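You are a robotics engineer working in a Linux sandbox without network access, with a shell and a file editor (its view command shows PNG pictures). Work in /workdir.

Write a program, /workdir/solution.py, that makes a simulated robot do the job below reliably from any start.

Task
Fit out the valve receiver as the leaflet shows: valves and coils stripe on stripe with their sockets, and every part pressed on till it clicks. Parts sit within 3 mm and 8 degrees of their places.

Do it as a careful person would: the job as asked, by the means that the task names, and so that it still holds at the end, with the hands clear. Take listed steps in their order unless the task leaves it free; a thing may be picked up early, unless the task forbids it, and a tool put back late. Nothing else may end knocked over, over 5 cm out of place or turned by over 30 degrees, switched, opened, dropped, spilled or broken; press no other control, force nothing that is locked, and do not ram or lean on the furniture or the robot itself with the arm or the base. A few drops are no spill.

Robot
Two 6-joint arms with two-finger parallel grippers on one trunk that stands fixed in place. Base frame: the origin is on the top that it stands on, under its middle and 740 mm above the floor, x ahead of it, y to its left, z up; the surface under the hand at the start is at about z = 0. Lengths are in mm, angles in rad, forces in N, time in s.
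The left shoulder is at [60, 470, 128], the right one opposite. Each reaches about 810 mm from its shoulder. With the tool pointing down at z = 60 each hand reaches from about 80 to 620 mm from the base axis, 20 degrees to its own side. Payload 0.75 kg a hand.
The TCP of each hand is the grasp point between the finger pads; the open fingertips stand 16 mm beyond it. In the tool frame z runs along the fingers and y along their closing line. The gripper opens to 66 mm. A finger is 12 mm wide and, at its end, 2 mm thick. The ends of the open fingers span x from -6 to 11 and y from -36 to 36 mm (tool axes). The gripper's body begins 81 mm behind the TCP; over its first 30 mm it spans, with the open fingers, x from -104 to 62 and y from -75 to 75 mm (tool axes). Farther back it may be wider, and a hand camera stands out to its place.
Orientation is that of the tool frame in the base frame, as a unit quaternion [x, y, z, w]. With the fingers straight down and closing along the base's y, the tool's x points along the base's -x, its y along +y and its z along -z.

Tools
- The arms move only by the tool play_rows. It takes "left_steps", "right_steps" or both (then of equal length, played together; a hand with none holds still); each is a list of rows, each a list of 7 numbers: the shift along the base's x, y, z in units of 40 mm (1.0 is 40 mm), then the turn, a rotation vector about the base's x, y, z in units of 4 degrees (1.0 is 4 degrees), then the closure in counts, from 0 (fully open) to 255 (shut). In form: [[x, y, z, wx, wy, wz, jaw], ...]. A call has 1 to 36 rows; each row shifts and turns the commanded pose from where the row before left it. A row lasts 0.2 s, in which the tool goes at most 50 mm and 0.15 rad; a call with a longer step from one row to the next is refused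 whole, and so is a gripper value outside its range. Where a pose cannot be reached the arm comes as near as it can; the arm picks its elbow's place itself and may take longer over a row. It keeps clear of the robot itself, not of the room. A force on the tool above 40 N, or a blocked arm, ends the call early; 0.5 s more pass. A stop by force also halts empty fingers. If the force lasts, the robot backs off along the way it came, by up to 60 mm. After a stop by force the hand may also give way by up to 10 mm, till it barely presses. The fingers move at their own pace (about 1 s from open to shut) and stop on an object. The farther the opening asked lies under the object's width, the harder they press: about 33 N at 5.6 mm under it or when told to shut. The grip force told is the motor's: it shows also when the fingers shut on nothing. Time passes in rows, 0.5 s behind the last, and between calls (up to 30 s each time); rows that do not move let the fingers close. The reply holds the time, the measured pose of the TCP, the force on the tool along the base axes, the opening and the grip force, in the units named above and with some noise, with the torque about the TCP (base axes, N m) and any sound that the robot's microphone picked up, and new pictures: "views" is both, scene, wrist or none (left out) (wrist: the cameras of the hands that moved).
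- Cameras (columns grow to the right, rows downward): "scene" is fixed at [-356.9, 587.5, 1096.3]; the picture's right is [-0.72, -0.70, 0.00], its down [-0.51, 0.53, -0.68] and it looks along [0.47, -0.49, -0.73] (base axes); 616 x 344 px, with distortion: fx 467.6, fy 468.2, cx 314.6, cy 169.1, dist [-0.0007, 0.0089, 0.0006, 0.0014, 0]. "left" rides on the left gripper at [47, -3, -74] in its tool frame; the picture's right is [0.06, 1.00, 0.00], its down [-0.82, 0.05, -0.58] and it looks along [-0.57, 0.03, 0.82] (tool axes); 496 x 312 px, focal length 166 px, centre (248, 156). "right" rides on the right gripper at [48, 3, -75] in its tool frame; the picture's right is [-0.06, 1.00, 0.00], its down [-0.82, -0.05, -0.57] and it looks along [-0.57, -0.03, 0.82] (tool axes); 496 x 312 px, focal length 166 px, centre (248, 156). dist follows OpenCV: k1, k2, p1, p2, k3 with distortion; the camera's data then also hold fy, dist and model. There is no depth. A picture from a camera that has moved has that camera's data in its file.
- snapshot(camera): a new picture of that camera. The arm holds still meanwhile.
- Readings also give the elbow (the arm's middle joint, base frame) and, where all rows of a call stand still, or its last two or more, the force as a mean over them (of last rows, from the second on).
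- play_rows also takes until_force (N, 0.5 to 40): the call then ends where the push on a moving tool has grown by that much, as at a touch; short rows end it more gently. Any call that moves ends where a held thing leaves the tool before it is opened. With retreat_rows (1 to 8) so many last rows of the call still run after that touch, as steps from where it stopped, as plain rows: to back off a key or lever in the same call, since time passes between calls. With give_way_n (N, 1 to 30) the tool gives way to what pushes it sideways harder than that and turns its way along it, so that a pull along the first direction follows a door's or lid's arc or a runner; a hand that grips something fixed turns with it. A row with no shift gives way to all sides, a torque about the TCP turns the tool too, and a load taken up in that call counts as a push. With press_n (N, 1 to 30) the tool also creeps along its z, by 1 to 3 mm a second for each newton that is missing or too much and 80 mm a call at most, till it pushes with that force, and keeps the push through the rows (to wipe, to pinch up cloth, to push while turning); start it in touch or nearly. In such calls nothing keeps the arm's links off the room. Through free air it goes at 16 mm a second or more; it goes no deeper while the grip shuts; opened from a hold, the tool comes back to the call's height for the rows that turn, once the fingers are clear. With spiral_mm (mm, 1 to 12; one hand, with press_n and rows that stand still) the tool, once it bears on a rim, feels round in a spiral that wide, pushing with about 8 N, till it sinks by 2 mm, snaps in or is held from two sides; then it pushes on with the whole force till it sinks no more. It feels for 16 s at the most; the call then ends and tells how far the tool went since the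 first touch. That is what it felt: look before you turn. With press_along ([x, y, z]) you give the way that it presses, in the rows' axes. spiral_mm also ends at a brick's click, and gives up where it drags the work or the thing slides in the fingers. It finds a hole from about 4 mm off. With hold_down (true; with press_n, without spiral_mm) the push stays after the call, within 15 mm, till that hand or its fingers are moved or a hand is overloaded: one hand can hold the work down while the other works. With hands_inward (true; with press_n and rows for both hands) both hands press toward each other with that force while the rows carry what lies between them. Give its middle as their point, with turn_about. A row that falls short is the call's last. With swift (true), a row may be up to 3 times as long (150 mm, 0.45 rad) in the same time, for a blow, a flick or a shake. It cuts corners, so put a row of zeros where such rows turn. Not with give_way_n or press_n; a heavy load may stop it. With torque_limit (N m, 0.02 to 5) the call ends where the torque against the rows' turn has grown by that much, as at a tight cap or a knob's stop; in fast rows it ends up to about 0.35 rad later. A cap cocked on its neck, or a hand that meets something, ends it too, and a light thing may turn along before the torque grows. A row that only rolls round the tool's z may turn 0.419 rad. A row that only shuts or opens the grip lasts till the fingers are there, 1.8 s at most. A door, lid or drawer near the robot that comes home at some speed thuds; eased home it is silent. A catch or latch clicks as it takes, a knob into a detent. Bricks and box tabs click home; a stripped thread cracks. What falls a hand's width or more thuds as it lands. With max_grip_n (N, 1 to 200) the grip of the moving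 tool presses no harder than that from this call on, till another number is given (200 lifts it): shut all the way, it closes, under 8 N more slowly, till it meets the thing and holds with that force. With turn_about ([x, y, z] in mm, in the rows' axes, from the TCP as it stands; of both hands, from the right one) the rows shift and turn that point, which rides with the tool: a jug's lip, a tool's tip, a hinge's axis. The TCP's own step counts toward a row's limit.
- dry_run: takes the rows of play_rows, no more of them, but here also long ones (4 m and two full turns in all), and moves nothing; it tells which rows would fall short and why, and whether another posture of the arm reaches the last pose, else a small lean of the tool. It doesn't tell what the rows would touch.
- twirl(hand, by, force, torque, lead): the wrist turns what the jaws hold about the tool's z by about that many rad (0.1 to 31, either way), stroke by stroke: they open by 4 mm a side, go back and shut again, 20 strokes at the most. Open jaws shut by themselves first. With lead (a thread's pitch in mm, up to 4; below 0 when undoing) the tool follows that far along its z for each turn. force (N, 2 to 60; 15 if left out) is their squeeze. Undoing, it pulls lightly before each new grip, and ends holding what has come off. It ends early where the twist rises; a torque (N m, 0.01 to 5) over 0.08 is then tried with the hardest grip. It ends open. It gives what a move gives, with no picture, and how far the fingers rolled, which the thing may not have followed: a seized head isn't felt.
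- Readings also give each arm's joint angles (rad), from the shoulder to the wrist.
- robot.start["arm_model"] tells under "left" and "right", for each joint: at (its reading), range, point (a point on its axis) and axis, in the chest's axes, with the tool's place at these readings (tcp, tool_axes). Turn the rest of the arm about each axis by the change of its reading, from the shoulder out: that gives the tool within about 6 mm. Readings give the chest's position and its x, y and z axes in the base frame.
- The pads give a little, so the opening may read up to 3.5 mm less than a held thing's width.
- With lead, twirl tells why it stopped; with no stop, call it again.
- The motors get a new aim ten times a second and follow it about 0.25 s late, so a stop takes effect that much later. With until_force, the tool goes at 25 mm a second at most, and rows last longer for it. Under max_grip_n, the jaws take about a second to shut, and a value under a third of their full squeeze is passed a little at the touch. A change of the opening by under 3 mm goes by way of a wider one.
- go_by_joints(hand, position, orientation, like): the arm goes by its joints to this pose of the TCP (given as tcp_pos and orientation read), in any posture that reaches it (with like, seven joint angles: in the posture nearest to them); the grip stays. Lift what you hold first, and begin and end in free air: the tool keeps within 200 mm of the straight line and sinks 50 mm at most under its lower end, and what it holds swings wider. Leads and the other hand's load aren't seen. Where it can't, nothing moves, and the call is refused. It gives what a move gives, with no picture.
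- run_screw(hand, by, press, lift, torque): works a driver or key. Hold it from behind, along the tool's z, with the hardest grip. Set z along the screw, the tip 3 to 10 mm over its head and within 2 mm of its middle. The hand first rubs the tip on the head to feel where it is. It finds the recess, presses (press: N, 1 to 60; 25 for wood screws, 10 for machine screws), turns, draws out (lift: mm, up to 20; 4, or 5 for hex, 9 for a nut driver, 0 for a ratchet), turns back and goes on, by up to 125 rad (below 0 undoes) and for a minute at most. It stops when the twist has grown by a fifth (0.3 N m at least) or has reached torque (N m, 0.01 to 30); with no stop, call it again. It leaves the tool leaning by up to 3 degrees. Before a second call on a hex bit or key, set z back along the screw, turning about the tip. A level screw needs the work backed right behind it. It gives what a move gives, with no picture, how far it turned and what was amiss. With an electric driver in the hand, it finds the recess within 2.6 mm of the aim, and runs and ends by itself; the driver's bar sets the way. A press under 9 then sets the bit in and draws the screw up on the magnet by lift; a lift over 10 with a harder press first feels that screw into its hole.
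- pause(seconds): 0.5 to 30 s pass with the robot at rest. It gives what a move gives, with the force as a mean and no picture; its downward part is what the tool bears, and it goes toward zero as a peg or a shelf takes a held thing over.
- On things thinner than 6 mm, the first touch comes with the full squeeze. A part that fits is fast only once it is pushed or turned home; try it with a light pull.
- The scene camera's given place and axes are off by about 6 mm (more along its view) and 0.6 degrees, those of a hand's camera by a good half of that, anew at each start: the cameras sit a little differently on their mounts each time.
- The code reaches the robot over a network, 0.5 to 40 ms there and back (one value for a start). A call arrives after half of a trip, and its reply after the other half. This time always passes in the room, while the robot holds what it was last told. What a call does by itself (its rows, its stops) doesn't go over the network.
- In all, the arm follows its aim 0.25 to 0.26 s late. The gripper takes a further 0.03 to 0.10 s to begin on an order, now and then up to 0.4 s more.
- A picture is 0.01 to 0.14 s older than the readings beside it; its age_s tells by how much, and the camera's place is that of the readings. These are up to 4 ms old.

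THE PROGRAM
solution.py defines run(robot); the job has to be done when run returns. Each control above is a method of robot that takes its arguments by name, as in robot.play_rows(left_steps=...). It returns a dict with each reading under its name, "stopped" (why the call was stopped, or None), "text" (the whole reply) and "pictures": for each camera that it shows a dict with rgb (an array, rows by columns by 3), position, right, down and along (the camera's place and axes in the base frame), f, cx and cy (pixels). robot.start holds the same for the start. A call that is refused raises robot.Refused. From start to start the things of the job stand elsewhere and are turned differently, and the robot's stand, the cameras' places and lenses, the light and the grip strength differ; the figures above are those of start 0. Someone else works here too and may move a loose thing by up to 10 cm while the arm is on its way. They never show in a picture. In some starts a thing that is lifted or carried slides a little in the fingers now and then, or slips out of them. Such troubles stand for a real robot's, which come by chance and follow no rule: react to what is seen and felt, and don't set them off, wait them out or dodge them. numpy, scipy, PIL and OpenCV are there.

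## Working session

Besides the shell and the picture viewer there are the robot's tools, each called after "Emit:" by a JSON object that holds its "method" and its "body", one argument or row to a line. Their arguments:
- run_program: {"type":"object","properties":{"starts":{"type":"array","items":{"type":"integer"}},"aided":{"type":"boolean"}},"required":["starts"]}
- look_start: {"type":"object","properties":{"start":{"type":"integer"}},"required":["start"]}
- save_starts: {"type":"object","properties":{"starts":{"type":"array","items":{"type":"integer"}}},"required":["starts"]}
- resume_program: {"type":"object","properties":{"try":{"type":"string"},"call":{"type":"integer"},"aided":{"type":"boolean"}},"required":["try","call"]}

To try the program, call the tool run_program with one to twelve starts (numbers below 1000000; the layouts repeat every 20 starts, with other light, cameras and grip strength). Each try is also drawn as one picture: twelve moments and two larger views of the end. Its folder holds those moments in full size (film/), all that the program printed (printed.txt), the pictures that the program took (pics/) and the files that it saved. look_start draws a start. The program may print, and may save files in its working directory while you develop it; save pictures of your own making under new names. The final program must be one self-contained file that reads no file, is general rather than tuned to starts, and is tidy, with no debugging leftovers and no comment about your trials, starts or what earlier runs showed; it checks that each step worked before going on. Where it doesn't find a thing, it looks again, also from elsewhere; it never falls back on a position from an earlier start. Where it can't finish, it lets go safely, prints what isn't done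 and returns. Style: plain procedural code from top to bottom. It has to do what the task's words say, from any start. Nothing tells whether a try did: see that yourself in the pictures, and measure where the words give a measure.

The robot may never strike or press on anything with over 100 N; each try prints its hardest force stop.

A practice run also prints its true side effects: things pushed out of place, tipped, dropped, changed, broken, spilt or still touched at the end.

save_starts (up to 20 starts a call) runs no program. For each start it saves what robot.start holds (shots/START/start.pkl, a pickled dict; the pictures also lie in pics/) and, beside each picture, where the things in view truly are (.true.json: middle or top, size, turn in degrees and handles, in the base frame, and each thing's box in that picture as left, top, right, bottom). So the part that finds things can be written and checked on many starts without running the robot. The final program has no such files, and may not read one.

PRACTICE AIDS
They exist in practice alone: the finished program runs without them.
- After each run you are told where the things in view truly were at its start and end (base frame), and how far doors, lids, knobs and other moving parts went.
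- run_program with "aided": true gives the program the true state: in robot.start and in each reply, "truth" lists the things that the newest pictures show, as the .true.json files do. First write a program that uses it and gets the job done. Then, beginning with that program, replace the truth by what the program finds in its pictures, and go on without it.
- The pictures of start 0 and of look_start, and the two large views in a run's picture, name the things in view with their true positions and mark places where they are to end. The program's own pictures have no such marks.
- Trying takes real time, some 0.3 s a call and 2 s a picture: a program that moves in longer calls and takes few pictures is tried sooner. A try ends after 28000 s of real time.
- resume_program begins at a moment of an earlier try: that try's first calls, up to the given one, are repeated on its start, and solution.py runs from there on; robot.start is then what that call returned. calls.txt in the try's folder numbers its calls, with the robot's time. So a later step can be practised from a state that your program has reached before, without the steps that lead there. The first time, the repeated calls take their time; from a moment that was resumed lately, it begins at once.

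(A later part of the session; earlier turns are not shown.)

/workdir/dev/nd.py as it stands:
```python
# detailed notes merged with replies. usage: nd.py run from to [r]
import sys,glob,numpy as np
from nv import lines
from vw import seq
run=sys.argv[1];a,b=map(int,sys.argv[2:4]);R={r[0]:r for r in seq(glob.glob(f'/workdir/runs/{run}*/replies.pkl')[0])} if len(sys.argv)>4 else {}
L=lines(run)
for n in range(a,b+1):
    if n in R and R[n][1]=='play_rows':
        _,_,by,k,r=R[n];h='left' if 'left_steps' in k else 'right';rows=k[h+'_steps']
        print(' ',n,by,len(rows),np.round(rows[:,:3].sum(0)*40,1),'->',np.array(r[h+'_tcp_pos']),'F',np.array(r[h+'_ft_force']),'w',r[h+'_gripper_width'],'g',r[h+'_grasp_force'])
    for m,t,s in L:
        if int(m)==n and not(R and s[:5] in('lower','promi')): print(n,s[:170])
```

```bash
cd /workdir; wc -l src/*.py; ls
```

```text
   227 src/10_geometry.py
   137 src/20_things.py
   221 src/30_arms.py
   244 src/40_cameras.py
   103 src/43_colours.py
   226 src/45_fitting.py
   160 src/50_travel.py
    73 src/55_survey.py
   196 src/57_finding.py
   124 src/58_room.py
   181 src/60_planning.py
   382 src/70_handling.py
   160 src/90_run.py
  2434 total
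bak
dev
pics
runs
shots
solution.py
src
src_v1
start0
v
```

```bash
cd /workdir; cat src/70_handling.py
```

```text
# ---------------------------------------------------------------- picking up, putting down and pressing home

TOUCH, STEADY_PULL = 6.0, 26.0
# where to try for a hole next, forwards and sideways from where it is seen
SEARCH = ((0, 0), (0, 0), (2.5, 0), (-2.5, 0), (0, 1.5), (0, -1.5))


def note(*words):
    pass


def offset(hand, aim):
    """How the held part, or else the tool, lies against where the tool's pose aim would put it."""
    return difference(tool(hand) @ hand.grip, aim @ hand.grip)


def come_down(hand, goal, tolerance, sway=5.0):
    """Brings the tool over goal within the tolerance, a little above it. Tells whether that worked."""
    for attempt in range(6):
        if not swoop(hand, raised(goal, 4 if attempt else 8), sway):
            return False
        off = offset(hand, goal)
        note("swoop", off[3:], np.degrees(off[:3]), hand.idle)
        if max(np.hypot(*off[3:5]) / tolerance, off[5] / 14, np.linalg.norm(off[:3]) / 0.03) < 1 + 0.2 * attempt:
            return True
    return False


def lower(hand, goal, slack):
    """Goes on down to within slack of goal's height, unless something bears the hand. Returns the height left."""
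    above = offset(hand, goal)[5]
    for _ in range(14):
        if above < slack:
            break
        if above > 28:
            step = 12
            slide(hand, raised(goal, above - step), 6.0)
        else:
            step = np.clip(0.8 * above, 2.5, 6)
            nudge(hand, [move(-UP * step / 2)] * 2 + [STILL])
        before, above = above, offset(hand, goal)[5]
        note("lower", offset(hand, goal)[3:], push(hand))
        if push(hand) > TOUCH and before - above < 0.6 * step or world.reading["stopped"]:
            break
    return above


def rock(hand, step, radius, twist):
    """Nudges the held part by step while its foot goes round a circle and it twists about the upright."""
    a = np.radians(np.arange(0, 360, 60))
    circle = np.c_[0 * a, 0 * a, twist * np.sin(a), radius * np.cos(a), radius * np.sin(a), 0 * a]
    nudge(hand, np.diff(np.vstack([STILL, circle, STILL]), axis=0) + step / 7,
          turn_about=list(tool(hand)[:3, :3] @ hand.grip[:3, 3]))


def bearing(hand, force):
    """The step about the held part's foot by which the soft arm pulls it upwards with this much more force."""
    slope = jacobian(hand.side, read_joints(hand))
    slope[3:] += np.cross(slope[:3].T, tool(hand)[:3, :3] @ hand.grip[:3, 3]).T
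    return slope @ (slope[5] * force / JOINT_STIFFNESS)


def bear(hand, start, force, radius):
    """Pulls upwards with this much more force while keeping the part in line with start. Returns the step made."""
    step = bearing(hand, force) - 0.4 * offset(hand, start) * [1, 1, 1, 1, 1, 0]
    rock(hand, step, radius, 0.025 * radius)
    return step


def feel_in(hand, aim, inside):
    """Lowers the held part, and rubs it round lightly if it is borne too soon. Tells whether it got below inside."""
    lower(hand, aim, min(inside - 2, 4))
    for rub in range(3):
        off = offset(hand, aim)
        if off[5] < inside or off[5] > 28 or world.clicked:
            break
        step = bearing(hand, np.clip(push(hand) - TOUCH - 1, -3, 3)) - off * [0.5, 0.5, 0, 0.7, 0.7, 0]
        rock(hand, step, 2 + rub, 0.07 + 0.035 * rub)
        note("rub", offset(hand, aim)[3:], np.degrees(offset(hand, aim)[:3]), push(hand))
    return offset(hand, aim)[5] < inside


def push_home(hand, force, radius):
    """Rocks the part down until it clicks or the push is this hard, and eases off again."""
    start, strain = tool(hand), 0
    for _ in range(7):
        if world.clicked or push(hand) > force or offset(hand, start)[5] < -12 or world.reading["stopped"]:
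            break
        strain += bear(hand, start, -3.5, radius)
        note("push", offset(hand, start)[3:], np.degrees(offset(hand, start)[:3]), push(hand))
    if push(hand) > TOUCH / 2:
        rock(hand, offset(hand, start) - strain + bearing(hand, 2), 0, 0)


def shift_up(hand, height):
    """Moves the opened fingers this far up along the part."""
    start = tool(hand)
    for _ in range(5):
        if offset(hand, start)[5] < height:
            bear(hand, start, 3, 0)


def press_on(hand, aim):
    """Pushes the part home, taking a fresh grip after each push; a low grip is moved up, as the fingertips may rest on
    the socket. Tells whether the part clicked and stayed so when let go."""
    seated, width = aim @ hand.grip, opening(hand) + 6.5
    for force in (12, 15, 20):
        push_home(hand, force, 1.5)
        set_opening(hand, width)
        note("opened", offset(hand, aim)[3:], world.clicked)
        if world.clicked:
            return True
        if apply(inverse(seated) @ tool(hand), PAD)[2] < hand.held.kind.best_height + 1:
            shift_up(hand, 3)
            note("shifted", offset(hand, aim)[3:])
        set_opening(hand, 0)
        hand.grip = inverse(tool(hand)) @ seated
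        if opening(hand) < width - 12:
            break
    return False


def lift_off(hand):
    """Draws the gripped part upwards, and if it is caught, out with a steady pull that is too weak to lift the board.
    Tells whether it came free."""
    start, strain = tool(hand), move(20 * UP)
    nudge(hand, [strain / 2] * 2 + [STILL])
    for _ in range(22):
        note("lift", offset(hand, start)[3:], push(hand))
        if offset(hand, start)[5] > 4 and push(hand) > -13 or world.reading["stopped"]:
            return True
        strain += bear(hand, start, np.clip(push(hand) + STEADY_PULL, -8, 8), 0)
        if push(hand) < 6 - STEADY_PULL:
            take_reply(robot.pause(seconds=8))
    rock(hand, offset(hand, start) - strain, 0, 0)
    return False


def roomiest(ground, kind, m, width):
    """The opening, and the tool's pose at or just above m, that leave the fingers the most room."""
    options = [(min(width + more, FULL_OPENING), raised(m, lift * kind.bite), penalty + 3 * lift + 40 * (lift > 0.5))
               for more, penalty in ((32, 0), (WIDE, 0.7), (12, 2.2), (NARROW, 5))
               for lift in (0, 0.15, 0.3, 0.45, 0.8)]
    costs = np.array([ROOM_COST[hand_room(ground, goal, gap)] + penalty for gap, goal, penalty in options])
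    return options[costs.argmin() if costs.min() < NEVER else -2][:2]


def look_before(hand, ground, m):
    """Takes the open hand to where its camera overlooks the grasp m. Tells whether it got there."""
    poses = [raised(m @ shift(10, 0, -back), lift) for lift in (0, 25, 50) for back in (60, 85)]
    poses = np.concatenate([poses, tool_at(hand, ladder(hand, joints_for(hand, m))[3:])])
    good = (leeway(joints_for(hand, poses)) > 0.01) & (hand_room(ground, poses, FULL_OPENING) >= 4)
    hand.jaw = 0.0
    return good.any() and travel(hand, ground, poses[good.argmax()])


def still_there(part, hand):
    """Looks at the part. Tells whether it lies about as it was thought to."""
    before = part.pose
    part.lost = not see_part(part, look(hand)) and not part.trusted
    change = difference(part.pose, before)
    note("seen", change[3:], np.degrees(change[:3]), "stripe", part.evidence.max(), np.degrees(part.stripe), part.ends)
    return not part.lost and np.linalg.norm(change[3:]) < 9 and np.linalg.norm(change[:3]) < 0.3


def let_go(hand, width, away=None):
    """Opens the fingers and lifts the hand clear, by way of the pose away if one is given."""
    part = hand.held
    set_opening(hand, width)
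    hand.held, hand.grip, part.hand, part.views = None, np.eye(4), None, []
    if away is not None:
        slide(hand, away, 8.0)
    rise(hand, terrain())


def lose(hand):
    """Lets go of a part that has slipped out of the fingers or will not stay as it is, to be looked for."""
    part = hand.held
    part.pose, part.lost = tool(hand) @ hand.grip, True
    part.pose[2, 3] = 0
    let_go(hand, FULL_OPENING)


def check_grip(hand):
    """Looks how the part lies in the fingers. Returns the view, or None if the part has slipped out."""
    view = look(hand)
    narrowest = min(2 * hand.held.kind.lying, *(width for _, width in hand.held.kind.holds))
    if opening(hand) < 0.4 * narrowest or world.reading[hand.side + "_grasp_force"] < 8:
        lose(hand)
        return None
    view.shows_part = see_grip(hand, view)
    note("grip", view.quality, opening(hand), hand.grip[:3, 3], hand.grip[:3, 2], "stripe", hand.held.evidence.max(), np.degrees(hand.held.stripe))
    return view


def pick_up(part, choice):
    """Grips the part and lifts it. Tells whether it hangs in the fingers."""
    hand, ground = choice.hand, terrain([part])
    width, goal = roomiest(ground, part.kind, part.pose @ choice.approach, choice.passing)
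    hand.jaw = jaw_count(width)
    if not travel(hand, terrain(), raised(goal, 28)) or not still_there(part, hand):
        return False
    width, goal = roomiest(ground, part.kind, part.pose @ choice.approach, choice.passing)
    hand.jaw, part.trusted = jaw_count(width), False
    note("pick", "open", width, "pose", part.pose[:3, 3], part.pose[:3, 2])
    sway = 5 if lies(part.pose) else np.clip((width - choice.passing) / 2 - 5, 0, 5)
    near = come_down(hand, goal, 1.8, sway) or (np.abs(offset(hand, goal)[3:]) < [3, 3, 10]).all()
    if not near or lower(hand, goal, 1) + (goal - part.pose @ choice.approach)[2, 3] > 1 + 0.9 * part.kind.bite:
        rise(hand, terrain())
        return False
    grip = inverse(choice.grasp) @ choice.approach @ inverse(tool(hand)) @ part.pose
    set_opening(hand, 0)
    hand.held, part.hand = part, hand
    hand.grip = shift(0, -apply(grip, apply(choice.grasp, PAD) * UP)[1], 0) @ grip
    note("shut", opening(hand), "expected", choice.width)
    if not choice.width - 6 < opening(hand) < choice.width + 4 or not lift_off(hand):
        let_go(hand, width)
        return False
    rise(hand, ground)
    return check_grip(hand) is not None


def line_up(hand, ground, view, poses, entry, tolerance):
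    """Brings the held part just over the nearest of these poses. Returns the tool's pose that would put it there, going
    by the view, or None if it cannot be done."""
    nearest = poses[((tool(hand) @ hand.grip)[:3, :3] * poses[:, :3, :3]).sum((1, 2)).argmax()]
    aim = tool_at(hand, view.joints) @ inverse(frame_of(view, True)) @ nearest @ inverse(hand.grip)
    free = hand_room(ground, raised(aim, 6), opening(hand)) > 0 and leeway(joints_for(hand, aim)) > -0.02
    note("line up", aim, free)
    sure = view.shows_part or not entry
    return aim if free and sure and come_down(hand, raised(aim, entry + 2), tolerance) else None


def put_down(hand, ground, m):
    """Sets the held part down in the pose m, which may be in a ring. Tells whether that worked."""
    part, entry = hand.held, 0 if lies(m) else height_at(ground[..., 0], m[:3, 3]) - m[2, 3]
    if not travel(hand, ground, raised(m, entry + 24) @ inverse(hand.grip)):
        return False
    for _ in range(3):
        view = check_grip(hand)
        aim = view and line_up(hand, ground, view, m[None], entry, 1.5 if entry else 4)
        if aim is None:
            return False
        if (not entry or feel_in(hand, aim, 6)) and lower(hand, aim, 1) < (5 if entry else 9):
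            note("down", offset(hand, aim)[3:], np.degrees(offset(hand, aim)[:3]), push(hand))
            part.pose = shift(*offset(hand, aim)[3:5] * (not entry), 0) @ m
            let_go(hand, roomiest(ground, part.kind, aim, part.kind.widest)[0])
            return True
        slide(hand, raised(aim, entry + 18), 8.0)
    return False


def lay_aside(hand):
    """Sets the held part down on any free place, however it lies in the fingers."""
    ground = terrain()
    points = np.vstack([apply(hand.grip, hand.held.kind.points), finger_points(FULL_OPENING)])
    for spot in free_spots(ground, 40, 10):
        for heading in (0, 45, -45, 90, -90):
            m = pose(leaning(heading, 0), spot + UP * points[:, 2].max())
            if hand_room(ground, raised(m, 2), FULL_OPENING) > 2 and travel(hand, ground, raised(m, 20)):
                swoop(hand, raised(m, 12), 0)
                lower(hand, m, 1)
                return lose(hand)
    lose(hand)


def way_out(hand):
    """The opening, and the tool's pose a little up and back, by which the fingers leave the held part with the least
    risk of brushing it or, worse, a neighbour."""
    ground, m, options = terrain(), tool(hand), []
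    own, others = placed(hand.held.pose, hand.held.kind.hull), part_solids()
    for back in (0, 12, 24, 36):
        step = back * np.cross(UP, m[:3, 1]) + 20 * UP
        path = pose(position=np.vstack([np.linspace(0, step, 9), np.linspace(step, step + 72 * UP, 13)])) @ m
        for width in np.minimum(opening(hand) + np.array([0, 4, 8, 13, 19, 26]), FULL_OPENING):
            points = apply(path, finger_points(width)).reshape(-1, 3)
            own_gap, gap = (distance(solids, points).reshape(len(path), -1).min(1) for solids in (own, others))
            risk = 20 * np.exp(-own_gap / 2.5) + 80 * np.exp(-gap / 4) + 20 * (hand_room(ground, path, width) < 2)
            options.append((risk.mean() + 0.02 * back + NEVER * (line_path(hand, m, path[8]) is None), width, path[8]))
    return min(options, key=lambda option: option[0])[1:]


def leave_seated(hand, seated):
    """Lets go of the part that has been pressed home, and looks whether it stays in this pose."""
    part = hand.held
    part.pose = seated
    width, away = way_out(hand)
    note("way out", width, difference(away, tool(hand))[3:])
    let_go(hand, width, away)
    see_part(part, look(hand))
    note("left", difference(part.pose, seated)[3:], np.degrees(difference(part.pose, seated)[:3]))
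    if np.linalg.norm(middle_of(part) - apply(seated, UP * part.kind.length / 2)) < 7:
        part.pose, part.seated = seated, True


def press_home(hand, ground, seat):
    """Fits the held part into its seat and lets go of it, or else keeps it in the hand."""
    part, kind, barred = hand.held, hand.held.kind, 0
    poses = seat_poses(part, seat) @ inverse(hand.grip)
    easiest = poses[fitting_cost([hand], ground, kind, poses, seat)[0].argmin()]
    if not travel(hand, ground, raised(easiest, kind.entry + 22)):
        return
    for forwards, sideways in SEARCH:
        view = check_grip(hand)
        if view is None or kind.stripe and not stripe_seen(part):
            return
        across = tool(hand)[:3, 1] * [1, 1, 0]
        place = shift(*sideways * across + forwards * np.cross(across, UP)) @ seat
        aim = line_up(hand, ground, view, seat_poses(part, place), kind.entry, 1.0)
        if aim is None:
            return
        world.clicked = False
        seated = pose((aim @ hand.grip)[:3, :3], seat[:3, 3])
        if feel_in(hand, aim, min(kind.entry - 3.5, 7.5)):
            if press_on(hand, aim):
                return leave_seated(hand, seated)
            if not lift_off(hand):
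                return lose(hand)
        barred += offset(hand, aim)[5] > 60
        slide(hand, raised(aim, kind.entry + 18), 8.0)
        if barred == 2:  # only the closed end of a can is borne so high
            hand.grip = hand.grip @ end_for_end(kind)
            return


def touch_top(part):
    """Sets the shut fingertips of a hand on top of the part. Returns the hand and how far below that top it met
    anything, or None if no hand gets there."""
    hands, above, leans = list(world.hands.values()), middle_of(part) + 200 * UP, np.array([0, 12, 25, 38])
    top = above - UP * cast(placed(part.pose, part.kind.hull), above, -UP[None])[0][0]
    poses = pose(leaning(HEADINGS[:, None], leans), top) @ shift(-6, 0, -16)
    costs = access_cost(hands, terrain([part]), part.kind, poses, -NARROW, 52) + 0.06 * leans
    index, heading, lean = np.unravel_index(costs.argmin(), costs.shape)
    hand, goal = hands[index], poses[heading, lean]
    park(other_hand(hand), terrain())
    hand.jaw = jaw_count(2)
    if costs.min() >= NEVER or not travel(hand, terrain(), raised(goal, 40)):
        return None
    look(hand)
    if not come_down(hand, raised(goal, 4), 2.0):
        rise(hand, terrain())
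        return None
    return hand, 14 - lower(hand, raised(goal, -14), 1)


def press_again():
    """If a part was heard to pop out, presses on those that a hand was then near, until one clicks."""
    seated = [part for part in world.parts if part.seated]
    covered = [part.pose[:2, 3] for part in seated if part.kind.pins == 0]
    bare = [part for part in seated if not part.kind.stripe
            or all(np.linalg.norm(part.pose[:2, 3] - place) > 5 for place in covered)]
    if world.latched < len(seated):
        bare.sort(key=lambda part: np.linalg.norm(world.last_pop[:, :2] - part.pose[:2, 3], axis=1).min())
    for part in bare[:6]:
        touch = world.latched < sum(other.seated for other in seated) and touch_top(part)
        if touch:
            hand, sunk = touch
            world.clicked = world.latched >= len(seated)
            if sunk > 9:
                part.seated, part.lost = False, True
            else:
                push_home(hand, 14, 0)
            note("again", part.kind.name, sunk, world.latched)
            rise(hand, terrain())
    world.latched = sum(part.seated for part in seated)


def drag_out(part):
    """Draws a part that cannot be gripped towards open ground, under the shut fingertips."""
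    ground, points, ways = terrain([part]), apply(part.pose, part.kind.points), SPINS[:, :3, 0] * 32
    passed = points + np.array([0.3, 0.6, 1])[:, None, None, None] * ways[:, None]
    climb = (height_at(ground[..., 0], passed) - passed[..., 2]).max((0, 2)).clip(0)
    reach = np.min([np.linalg.norm(middle_of(part) + ways - at, axis=1) for at in SHOULDERS.values()], 0)
    room = margins_kept(ground, passed[-1], -2) - climb - reach / 100
    touch = touch_top(part)
    note("drag", ways[room.argmax()], touch and touch[1])
    if touch:
        nudge(touch[0], [move(ways[room.argmax()] / 10)] * 10, press_n=5, press_along=[0, 0, -1])
        rise(touch[0], terrain())
    part.lost, part.failures = True, []
```

```bash
cd /workdir/dev; python3 nd.py 036_start415 370 466 r | cut -c1-220 | head -190
```

```text
  370 rise 2 [ 2.4  4.7 58.8] -> [180.4 -91.9  89.5] F [-0.3  0.6 -3.8] w 23.6 g 30.1
371    true held [-0.2 0.2 2.8] -180.00 94
371 share 0.82 0.82
371 grip 0.38 23.60 [35.3 -0.3 40.9] [-0.76 0.00 -0.65] stripe 0.00 0.00
371 target 13.70 False [371.0 -314.0 11.0] [0.00 0.00 1.00]
  372 travel 27 [ 196.9 -232.9    4.9] -> [ 380.2 -322.5  110.3] F [1.4 1.  2.4] w 23.6 g 29.4
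373    true held [0.4 -0.6 -0.0] -120.00 4
373 share 0.73 0.73
373 grip 0.42 23.60 [35.4 -0.3 40.8] [-0.76 0.00 -0.65] stripe 0.00 0.00
373 line up (377,-317,64 h149 l49 r0) True
  374 swoop 7 [ -1.4   2.  -15.6] -> [ 378.5 -318.6   95.1] F [ 1.5 -0.1  1.2] w 23.6 g 29.7
374 swoop [-0.2 1.7 8.5] [0.1 0.0 0.3] 1.20
  375 swoop 7 [ 0.2 -1.6 -4.5] -> [ 377.4 -320.1   91.4] F [ 0.3 -0.1  1.8] w 23.6 g 30.0
375 swoop [-1.4 -0.2 4.8] [-0.2 0.1 -0.3] 1.80
  376 lower 3 [ 0.  0. -6.] -> [ 376.9 -320.6   85.5] F [0.7 0.7 1.6] w 23.6 g 29.5
  377 lower 3 [ 0.  0. -6.] -> [ 377.7 -320.9   78.1] F [1.8 0.5 2.3] w 23.6 g 30.0
  378 lower 3 [ 0.   0.  -5.6] -> [ 377.6 -320.8   72.8] F [1.4 0.4 2.1] w 23.6 g 30.0
  379 lower 3 [ 0.   0.  -2.5] -> [ 377.9 -320.9   71.5] F [1.5 0.5 6.4] w 23.6 g 30.2
379 down [-0.9 -1.1 0.4] [-0.1 0.0 -0.1] 4.60
  380 set_opening 2 [0. 0. 0.] -> [ 378.  -321.5   69. ] F [0.9 0.8 1.1] w 64.9 g 0.1
  381 rise 4 [  3.2   0.5 101.7] -> [ 380.5 -321.   160.8] F [-0.4  0.5 -4.4] w 64.9 g 0.2
381 choice black metal valve 3.54 right (368,-313,46 h-15 l32 r0) 19.53
  382 travel 32 [-53.    5.5   9.2] -> [ 328.8 -314.9  177. ] F [3.1 2.6 0.9] w 64.9 g 0.0
  383 travel 5 [  1.6   1.5 -94.3] -> [ 331.  -312.4   89.1] F [0.9 0.4 2.1] w 64.9 g 0.0
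384 seen [-0.1 -1.1 -1.6] [0.4 1.0 0.0] stripe 1.94 0.10 0.61
  385 travel 3 [ 44.5 -10.1 -12.9] -> [ 368.9 -325.8   71.5] F [-4.  -1.5 -0.1] w 64.9 g 0.0
386 seen [-0.9 0.2 0.4] [-0.0 0.5 0.0] stripe 3.87 0.05 0.61
386 pick open 65.00 pose [370.0 -314.8 9.8] [0.03 -0.01 1.00]
  387 swoop 7 [  0.8   0.9 -19.5] -> [ 375.3 -322.6   54.7] F [0.5 1.4 2.7] w 64.9 g 0.1
387 swoop [5.2 2.6 10.5] [0.4 -0.3 0.2] 2.70
  388 swoop 7 [-5.2 -2.6 -6.5] -> [ 368.4 -325.7   48.9] F [-0.9  0.1  1.8] w 64.9 g 0.1
388 swoop [-1.9 -0.4 4.5] [-0.1 -0.1 0.1] 1.80
  389 lower 3 [ 0.   0.  -3.6] -> [ 368.5 -325.5   44.6] F [-0.1  0.7  2.8] w 64.9 g 0.1
  390 set_opening 2 [0. 0. 0.] -> [ 368.6 -325.7   43.7] F [0.9 1.2 4.9] w 30.0 g 30.4
390 shut 30.00 expected 30.30
  391 lift_off 3 [ 0.  0. 20.] -> [ 365.2 -328.9   55.3] F [-0.3 -0.5 -4.5] w 30.0 g 30.3
391 lift [-3.4 -4.2 11.8] -6.30
  392 rise 2 [ 3.3  4.7 57. ] -> [ 370.  -323.7  111.2] F [ 0.1  0.2 -4.1] w 30.0 g 30.1
393    true held [-2.0 0.6 2.2] -120.00 1
393 share 0.74 0.74
393 grip 0.46 30.00 [12.5 0.1 34.2] [-0.48 -0.01 -0.88] stripe 2.87 -0.26
393 target 2.85 True [368.0 -118.0 61.0] [0.00 0.00 1.00]
  394 travel 11 [ -8.5 192.8   2. ] -> [ 363.9 -129.3  120.9] F [0.9 1.4 1.9] w 30.0 g 29.9
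395    true held [-1.9 0.1 2.4] -90.00 2
395 share 0.73 0.73
395 grip 0.39 30.00 [11.4 0.1 35.9] [-0.46 -0.01 -0.89] stripe 2.51 -0.51
395 line up (361,-119,97 h15 l27 r0) True
  396 swoop 7 [ 0.5 -0.2 -2.6] -> [ 363.3 -127.5  118.9] F [-0.1  0.5  3.1] w 30.0 g 29.6
396 swoop [-0.8 1.9 8.6] [-0.2 -0.3 0.1] 3.10
  397 swoop 7 [ 1.  -2.  -4.5] -> [ 365.6 -130.8  115.4] F [0.6 1.  2.2] w 30.0 g 30.4
397 swoop [1.4 -1.3 5.0] [0.0 -0.1 -0.3] 2.20
  398 swoop 7 [-1.3  1.3 -1. ] -> [ 365.  -128.4  114.1] F [-0.4  1.   2.2] w 30.0 g 30.1
398 swoop [0.6 1.2 3.7] [0.1 0.1 0.3] 2.20
  399 lower 3 [ 0.  0. -6.] -> [ 364.7 -128.9  107.1] F [1.2 1.  2.2] w 30.0 g 30.1
  400 lower 3 [ 0.  0. -6.] -> [ 366.2 -127.8  105.9] F [-0.6  0.4  9.9] w 30.0 g 30.0
  401 rock 7 [-1.1 -1.2  0.9] -> [ 367.4 -129.3  104.1] F [4.7 5.5 5.4] w 30.0 g 29.9
401 rub [3.2 0.6 8.7] [0.3 -0.6 -0.3] 3.20
  402 rock 7 [-3.4 -1.6 -3.8] -> [ 363.7 -130.2   99.2] F [6.3 7.3 3.2] w 30.0 g 30.0
402 rub [-1.0 -0.7 3.6] [-0.2 0.3 -0.3] 1.00
  403 rock 7 [-1.4 -1.4 -4.3] -> [ 363.2 -130.5   98.7] F [3.8 3.  2.4] w 30.0 g 29.8
403 push [-0.5 -0.3 -0.5] [0.0 -0.0 -0.2] 0.20
  404 rock 7 [-1.2 -1.3 -4.3] -> [ 363.1 -130.4   98.3] F [5.2 4.8 8.3] w 30.0 g 30.1
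404 push [-0.7 -0.4 -0.9] [-0.2 0.2 0.1] 6.10
  405 rock 7 [-1.1 -1.2 -4.3] -> [ 362.9 -130.4   97.9] F [5.9 5.3 9. ] w 30.0 g 30.0
405 push [-0.8 -0.3 -1.4] [-0.2 0.1 0.0] 6.80
  406 rock 7 [-1.1 -1.2 -4.3] -> [ 363.1 -130.3   97.1] F [ 4.3  3.4 13.4] w 30.0 g 30.0
406 push [-0.8 -0.2 -2.2] [-0.1 0.3 -0.1] 11.20
  407 rock 7 [-1.1 -1.3 -4.3] -> [ 363.4 -130.3   96.7] F [ 4.8  5.2 14.9] w 30.0 g 29.6
407 push [-0.4 -0.2 -2.6] [-0.1 0.2 -0.1] 12.70
  408 rock 7 [ 6.3  7.  21.3] -> [ 363.3 -130.1   96.5] F [4.4 3.2 0.6] w 30.2 g 29.9
  409 set_opening 2 [0. 0. 0.] -> [ 362.1 -132.1   94.2] F [2.7 4.4 1.5] w 36.7 g 0.1
409 opened [-2.9 -2.9 -1.5] False
  410 rock 7 [1.2 1.2 3.6] -> [ 361.7 -132.6   94.1] F [ 1.7  1.1 -1. ] w 36.7 g 0.0
  411 rock 7 [1.4 1.4 3.6] -> [ 362.7 -131.8   96.2] F [ 0.9  1.7 -0.9] w 36.7 g 0.0
  412 rock 7 [0.9 1.1 3.6] -> [ 361.8 -130.6   96.6] F [ 2.   2.4 -1.8] w 36.7 g 0.0
  413 rock 7 [1.3 0.5 3.7] -> [ 363.2 -130.3   99.3] F [-0.1  0.5 -4.6] w 36.7 g 0.2
413 shifted [-1.5 -0.9 3.8]
  414 set_opening 2 [0. 0. 0.] -> [ 363.4 -129.8   99.8] F [ 1.5  3.  -0.7] w 31.6 g 30.6
  415 rock 7 [-1.5 -1.4 -4.3] -> [ 363.  -130.3  100.3] F [0.5 1.1 0. ] w 31.6 g 30.1
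415 push [-0.4 -0.6 0.4] [-0.2 0.1 -0.2] -2.20
  416 rock 7 [-1.3 -1.1 -4.3] -> [ 362.6 -130.2  100. ] F [3.1 3.1 0.9] w 31.6 g 30.3
416 push [-0.9 -0.5 0.1] [0.0 0.0 -0.4] -1.30
  417 rock 7 [-1.1 -1.2 -4.3] -> [ 361.4 -130.7   98.2] F [-1.4 -0.6  6. ] w 30.4 g 29.7
417 !! play_rows None snap
417 push [-2.3 -1.1 -1.7] [-0.2 0.4 -0.3] 3.80
  418 rock 7 [ 2.4  3.5 13.7] -> [ 361.5 -130.6  100.6] F [2.6 3.  0.5] w 30.4 g 29.7
418 !! play_rows None pop
  419 set_opening 2 [0. 0. 0.] -> [ 361.5 -130.8  101.3] F [ 1.   1.6 -3. ] w 36.7 g 0.1
419 opened [-3.3 -1.3 5.7] False
  420 set_opening 2 [0. 0. 0.] -> [ 360.8 -130.6  101.1] F [ 1.5  1.8 -0.4] w 29.2 g 30.1
  421 rock 7 [-1.5 -1.4 -4.4] -> [ 359.5 -130.5  101.9] F [0.9 1.3 0.4] w 29.1 g 29.5
421 push [-1.1 0.0 0.8] [-0.1 -0.2 -0.3] -1.80
  422 rock 7 [-1.  -1.4 -4.3] -> [ 358.9 -131.3  100.9] F [-0.6 -0.2  0.3] w 29.1 g 30.5
422 push [-2.0 -0.8 -0.3] [-0.2 0.2 0.1] -1.90
  423 rock 7 [-0.7 -1.1 -4.3] -> [ 358.3 -131.5   99.7] F [-1.2 -0.2  2.5] w 28.8 g 30.4
423 push [-2.7 -1.1 -1.5] [-0.2 0.4 0.1] 0.30
  424 rock 7 [-0.4 -1.  -4.3] -> [ 358.  -131.5   98.4] F [-1.7 -0.9  9. ] w 28.5 g 29.7
424 !! play_rows None snap
424 push [-3.1 -1.2 -2.9] [-0.3 0.5 -0.6] 6.80
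  425 rock 7 [ 1.3  4.6 16.9] -> [ 358.1 -131.6   99.3] F [-0.6 -1.8 -0.4] w 28.5 g 29.8
425 !! play_rows None pop
  426 set_opening 2 [0. 0. 0.] -> [ 358.9 -131.4  101.8] F [ 1.9  3.1 -2.2] w 36.6 g 0.1
426 opened [-6.0 -2.1 6.1] False
  427 set_opening 2 [0. 0. 0.] -> [ 358.7 -131.4  102. ] F [ 0.6  1.1 -0.5] w 27.8 g 29.7
  428 lift_off 3 [ 0.  0. 20.] -> [ 358.2 -130.6  119.2] F [-0.2  1.6 -4.3] w 27.8 g 30.3
428 lift [-0.3 0.5 17.3] -6.50
  429 slide 2 [ 9.7  2.9 25.4] -> [ 366.1 -126.3  144.4] F [ 1.1  0.8 -3.7] w 27.8 g 30.9
430    true held [2.3 0.4 2.8] -89.00 2
430 share 0.76 0.76
430 grip 0.43 27.80 [5.0 0.2 48.1] [-0.47 -0.01 -0.88] stripe 2.45 -0.49
430 line up (349,-122,105 h15 l28 r0) True
  431 swoop 7 [-14.   -6.1 -18.5] -> [ 355.4 -130.   142.3] F [0.9 0.1 1.8] w 27.8 g 30.2
431 swoop [3.6 3.8 24.9] [1.5 -1.0 0.3] 1.80
  432 swoop 7 [ -2.9  -2.5 -20.4] -> [ 353.4 -134.1  120.5] F [-0.7  0.3  2.7] w 27.8 g 29.5
432 swoop [0.7 -1.2 2.4] [0.1 -0.0 0.3] 2.70
  433 swoop 7 [-0.8  1.3  1.6] -> [ 350.7 -131.2  122.3] F [-1.1  0.8  2. ] w 27.8 g 30.0
433 swoop [-1.9 1.5 4.2] [-0.1 -0.1 -0.2] 2.00
  434 swoop 7 [ 1.9 -1.6 -0.2] -> [ 353.2 -134.4  119.7] F [1.2 1.6 2.6] w 27.8 g 29.8
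434 swoop [0.5 -1.7 1.5] [-0.1 0.2 0.2] 2.60
  435 swoop 7 [-0.6  1.6  2.4] -> [ 352.6 -132.1  125. ] F [0.5 1.  2.4] w 27.8 g 30.2
435 swoop [0.2 0.7 7.0] [0.1 -0.2 -0.2] 2.40
  436 lower 3 [ 0.  0. -6.] -> [ 353.3 -132.7  118.6] F [0.1 1.1 2.3] w 27.8 g 30.0
  437 lower 3 [ 0.  0. -6.] -> [ 353.9 -132.4  113.2] F [-1.2  0.7  3.4] w 27.8 g 29.6
  438 lower 3 [ 0.  0. -6.] -> [ 356.2 -131.6  112.8] F [-0.3 -0.2  9.1] w 28.0 g 30.1
  439 rock 7 [-2.9 -1.4 -0.4] -> [ 350.7 -133.2  105.6] F [-1.5 -1.2 -1.4] w 0.3 g 23.6
439 !! play_rows stopped in row 7 (right hand): the held thing left the tool; the commanded pose is now the measured one None
439 rub [-2.2 -0.7 2.2] [-0.4 0.1 -0.4] -3.80
  440 set_opening 2 [0. 0. 0.] -> [ 351.4 -133.1  106.3] F [0.9 1.1 0.8] w 5.8 g 0.0
440 opened [-1.4 -0.4 3.0] False
  441 set_opening 2 [0. 0. 0.] -> [ 351.3 -133.5  106.2] F [-0.8 -1.  -0.2] w 0.0 g 23.4
  442 rock 7 [-1.6 -1.5 -4.5] -> [ 349.3 -134.2  103.5] F [-1.2 -0.5  0.7] w 0.0 g 23.6
442 push [-2.4 -1.2 -3.0] [-0.5 0.6 -0.2] -1.70
  443 rock 7 [-0.6 -1.  -4.4] -> [ 349.2 -133.8  100.5] F [-0.2  0.3  1.9] w 0.0 g 23.6
443 push [-2.5 -0.7 -6.0] [-0.5 0.6 -0.1] -0.50
  444 rock 7 [-0.6 -1.2 -4.4] -> [ 349.2 -134.8   96.8] F [0.3 2.6 1.3] w 0.0 g 23.8
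444 push [-2.7 -1.8 -9.8] [-0.7 0.8 -0.2] -1.10
  445 rock 7 [-0.5 -0.8 -4.3] -> [ 348. -136.   92.] F [-1.3 -0.7  1.5] w 0.0 g 23.2
445 push [-4.1 -3.3 -14.8] [-1.1 1.1 -0.2] -0.90
  446 set_opening 2 [0. 0. 0.] -> [ 348.1 -136.    91.8] F [-1.3 -2.1  1.9] w 6.1 g 0.1
446 opened [-5.6 -4.3 -12.2] False
  447 rock 7 [1.3 1.3 3.7] -> [ 348.9 -134.9   92.1] F [-0.2  0.3 -0.7] w 6.1 g 0.1
  448 rock 7 [1.  0.8 3.7] -> [ 349.2 -135.3   93. ] F [-1.3 -2.4 -3. ] w 6.1 g 0.1
  449 rock 7 [0.8 1.  3.7] -> [ 350.2 -134.5   93.8] F [ 2.1  2.5 -2.5] w 6.1 g 0.1
  450 rock 7 [0.4 0.6 3.7] -> [ 350.3 -133.6   96.7] F [ 1.8  2.5 -2.1] w 6.1 g 0.0
450 shifted [-3.0 -1.3 -6.9]
  451 set_opening 2 [0. 0. 0.] -> [ 350.8 -133.8   97.2] F [ 1.5  3.1 -2. ] w 0.3 g 23.3
  452 rock 7 [-1.5 -1.5 -4.4] -> [ 350.2 -135.7   98. ] F [ 0.5  1.1 -0.3] w 0.3 g 23.5
452 push [-0.5 -2.3 0.6] [-0.3 0.2 -0.7] -2.70
  453 rock 7 [-1.3 -0.5 -4.4] -> [ 349.1 -133.8   97.4] F [ 1.   0.8 -0.4] w 0.3 g 23.5
453 push [-1.8 -0.2 0.2] [0.1 0.2 -0.5] -2.80
  454 rock 7 [-0.8 -1.4 -4.4] -> [ 346.9 -136.3   93.3] F [-1.9 -1.4  0.6] w 0.3 g 23.9
454 push [-4.4 -3.1 -4.3] [-0.6 0.9 -0.2] -1.80
  455 rock 7 [ 0.3 -0.2 -4.3] -> [ 347.  -135.6   88.9] F [-0.5 -1.   0.1] w 0.3 g 23.6
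455 push [-4.3 -2.5 -8.8] [-0.8 0.9 -0.3] -2.30
  456 rock 7 [ 0.2 -0.5 -4.3] -> [ 347.9 -137.7   85.8] F [-5.2 -5.   8.3] w 0.3 g 23.8
456 push [-3.5 -4.7 -12.0] [-1.0 1.1 -0.5] 5.90
  457 rock 7 [ 0.4  0.3 12.2] -> [ 349.5 -138.1   88.5] F [ 2.7  3.6 -1.9] w 0.3 g 23.4
  458 set_opening 2 [0. 0. 0.] -> [ 347.8 -139.    88.1] F [ 0.3  2.4 -3.7] w 6.4 g 0.1
458 opened [-6.0 -7.5 -16.2] False
  459 rock 7 [1.3 1.3 3.6] -> [ 349.8 -137.4   90.7] F [ 0.5 -0.5 -3.6] w 6.4 g 0.0
  460 rock 7 [0.4 0.5 3.7] -> [ 350.4 -135.5   94.6] F [ 0.9  3.4 -3.4] w 6.4 g 0.1
460 shifted [-2.9 -3.4 -9.2]
  461 set_opening 2 [0. 0. 0.] -> [ 350.8 -135.6   95. ] F [ 1.7  2.3 -2.7] w 0.0 g 23.2
  462 lift_off 3 [ 0.  0. 20.] -> [ 351.5 -135.9  112.6] F [ 0.5  0.7 -3.7] w 0.0 g 23.4
462 lift [1.2 -0.7 17.7] -6.10
  463 slide 3 [ 3.5  5.4 38.9] -> [ 354.1 -129.2  151. ] F [ 0.7  1.8 -3. ] w 0.0 g 23.0
464    true held [50.5 4.5 -86.6] -89.00 95
  465 set_opening 2 [0. 0. 0.] -> [ 354.3 -129.3  153.2] F [ 0.7  1.  -3.6] w 65.9 g 0.2
  466 rise 3 [-1.8 -0.4 65.8] -> [ 354.5 -128.7  214.9] F [ 1.1  0.5 -3.7] w 65.9 g 0.1
466 LOST black metal valve [371.5 -112.5 42.1]
```

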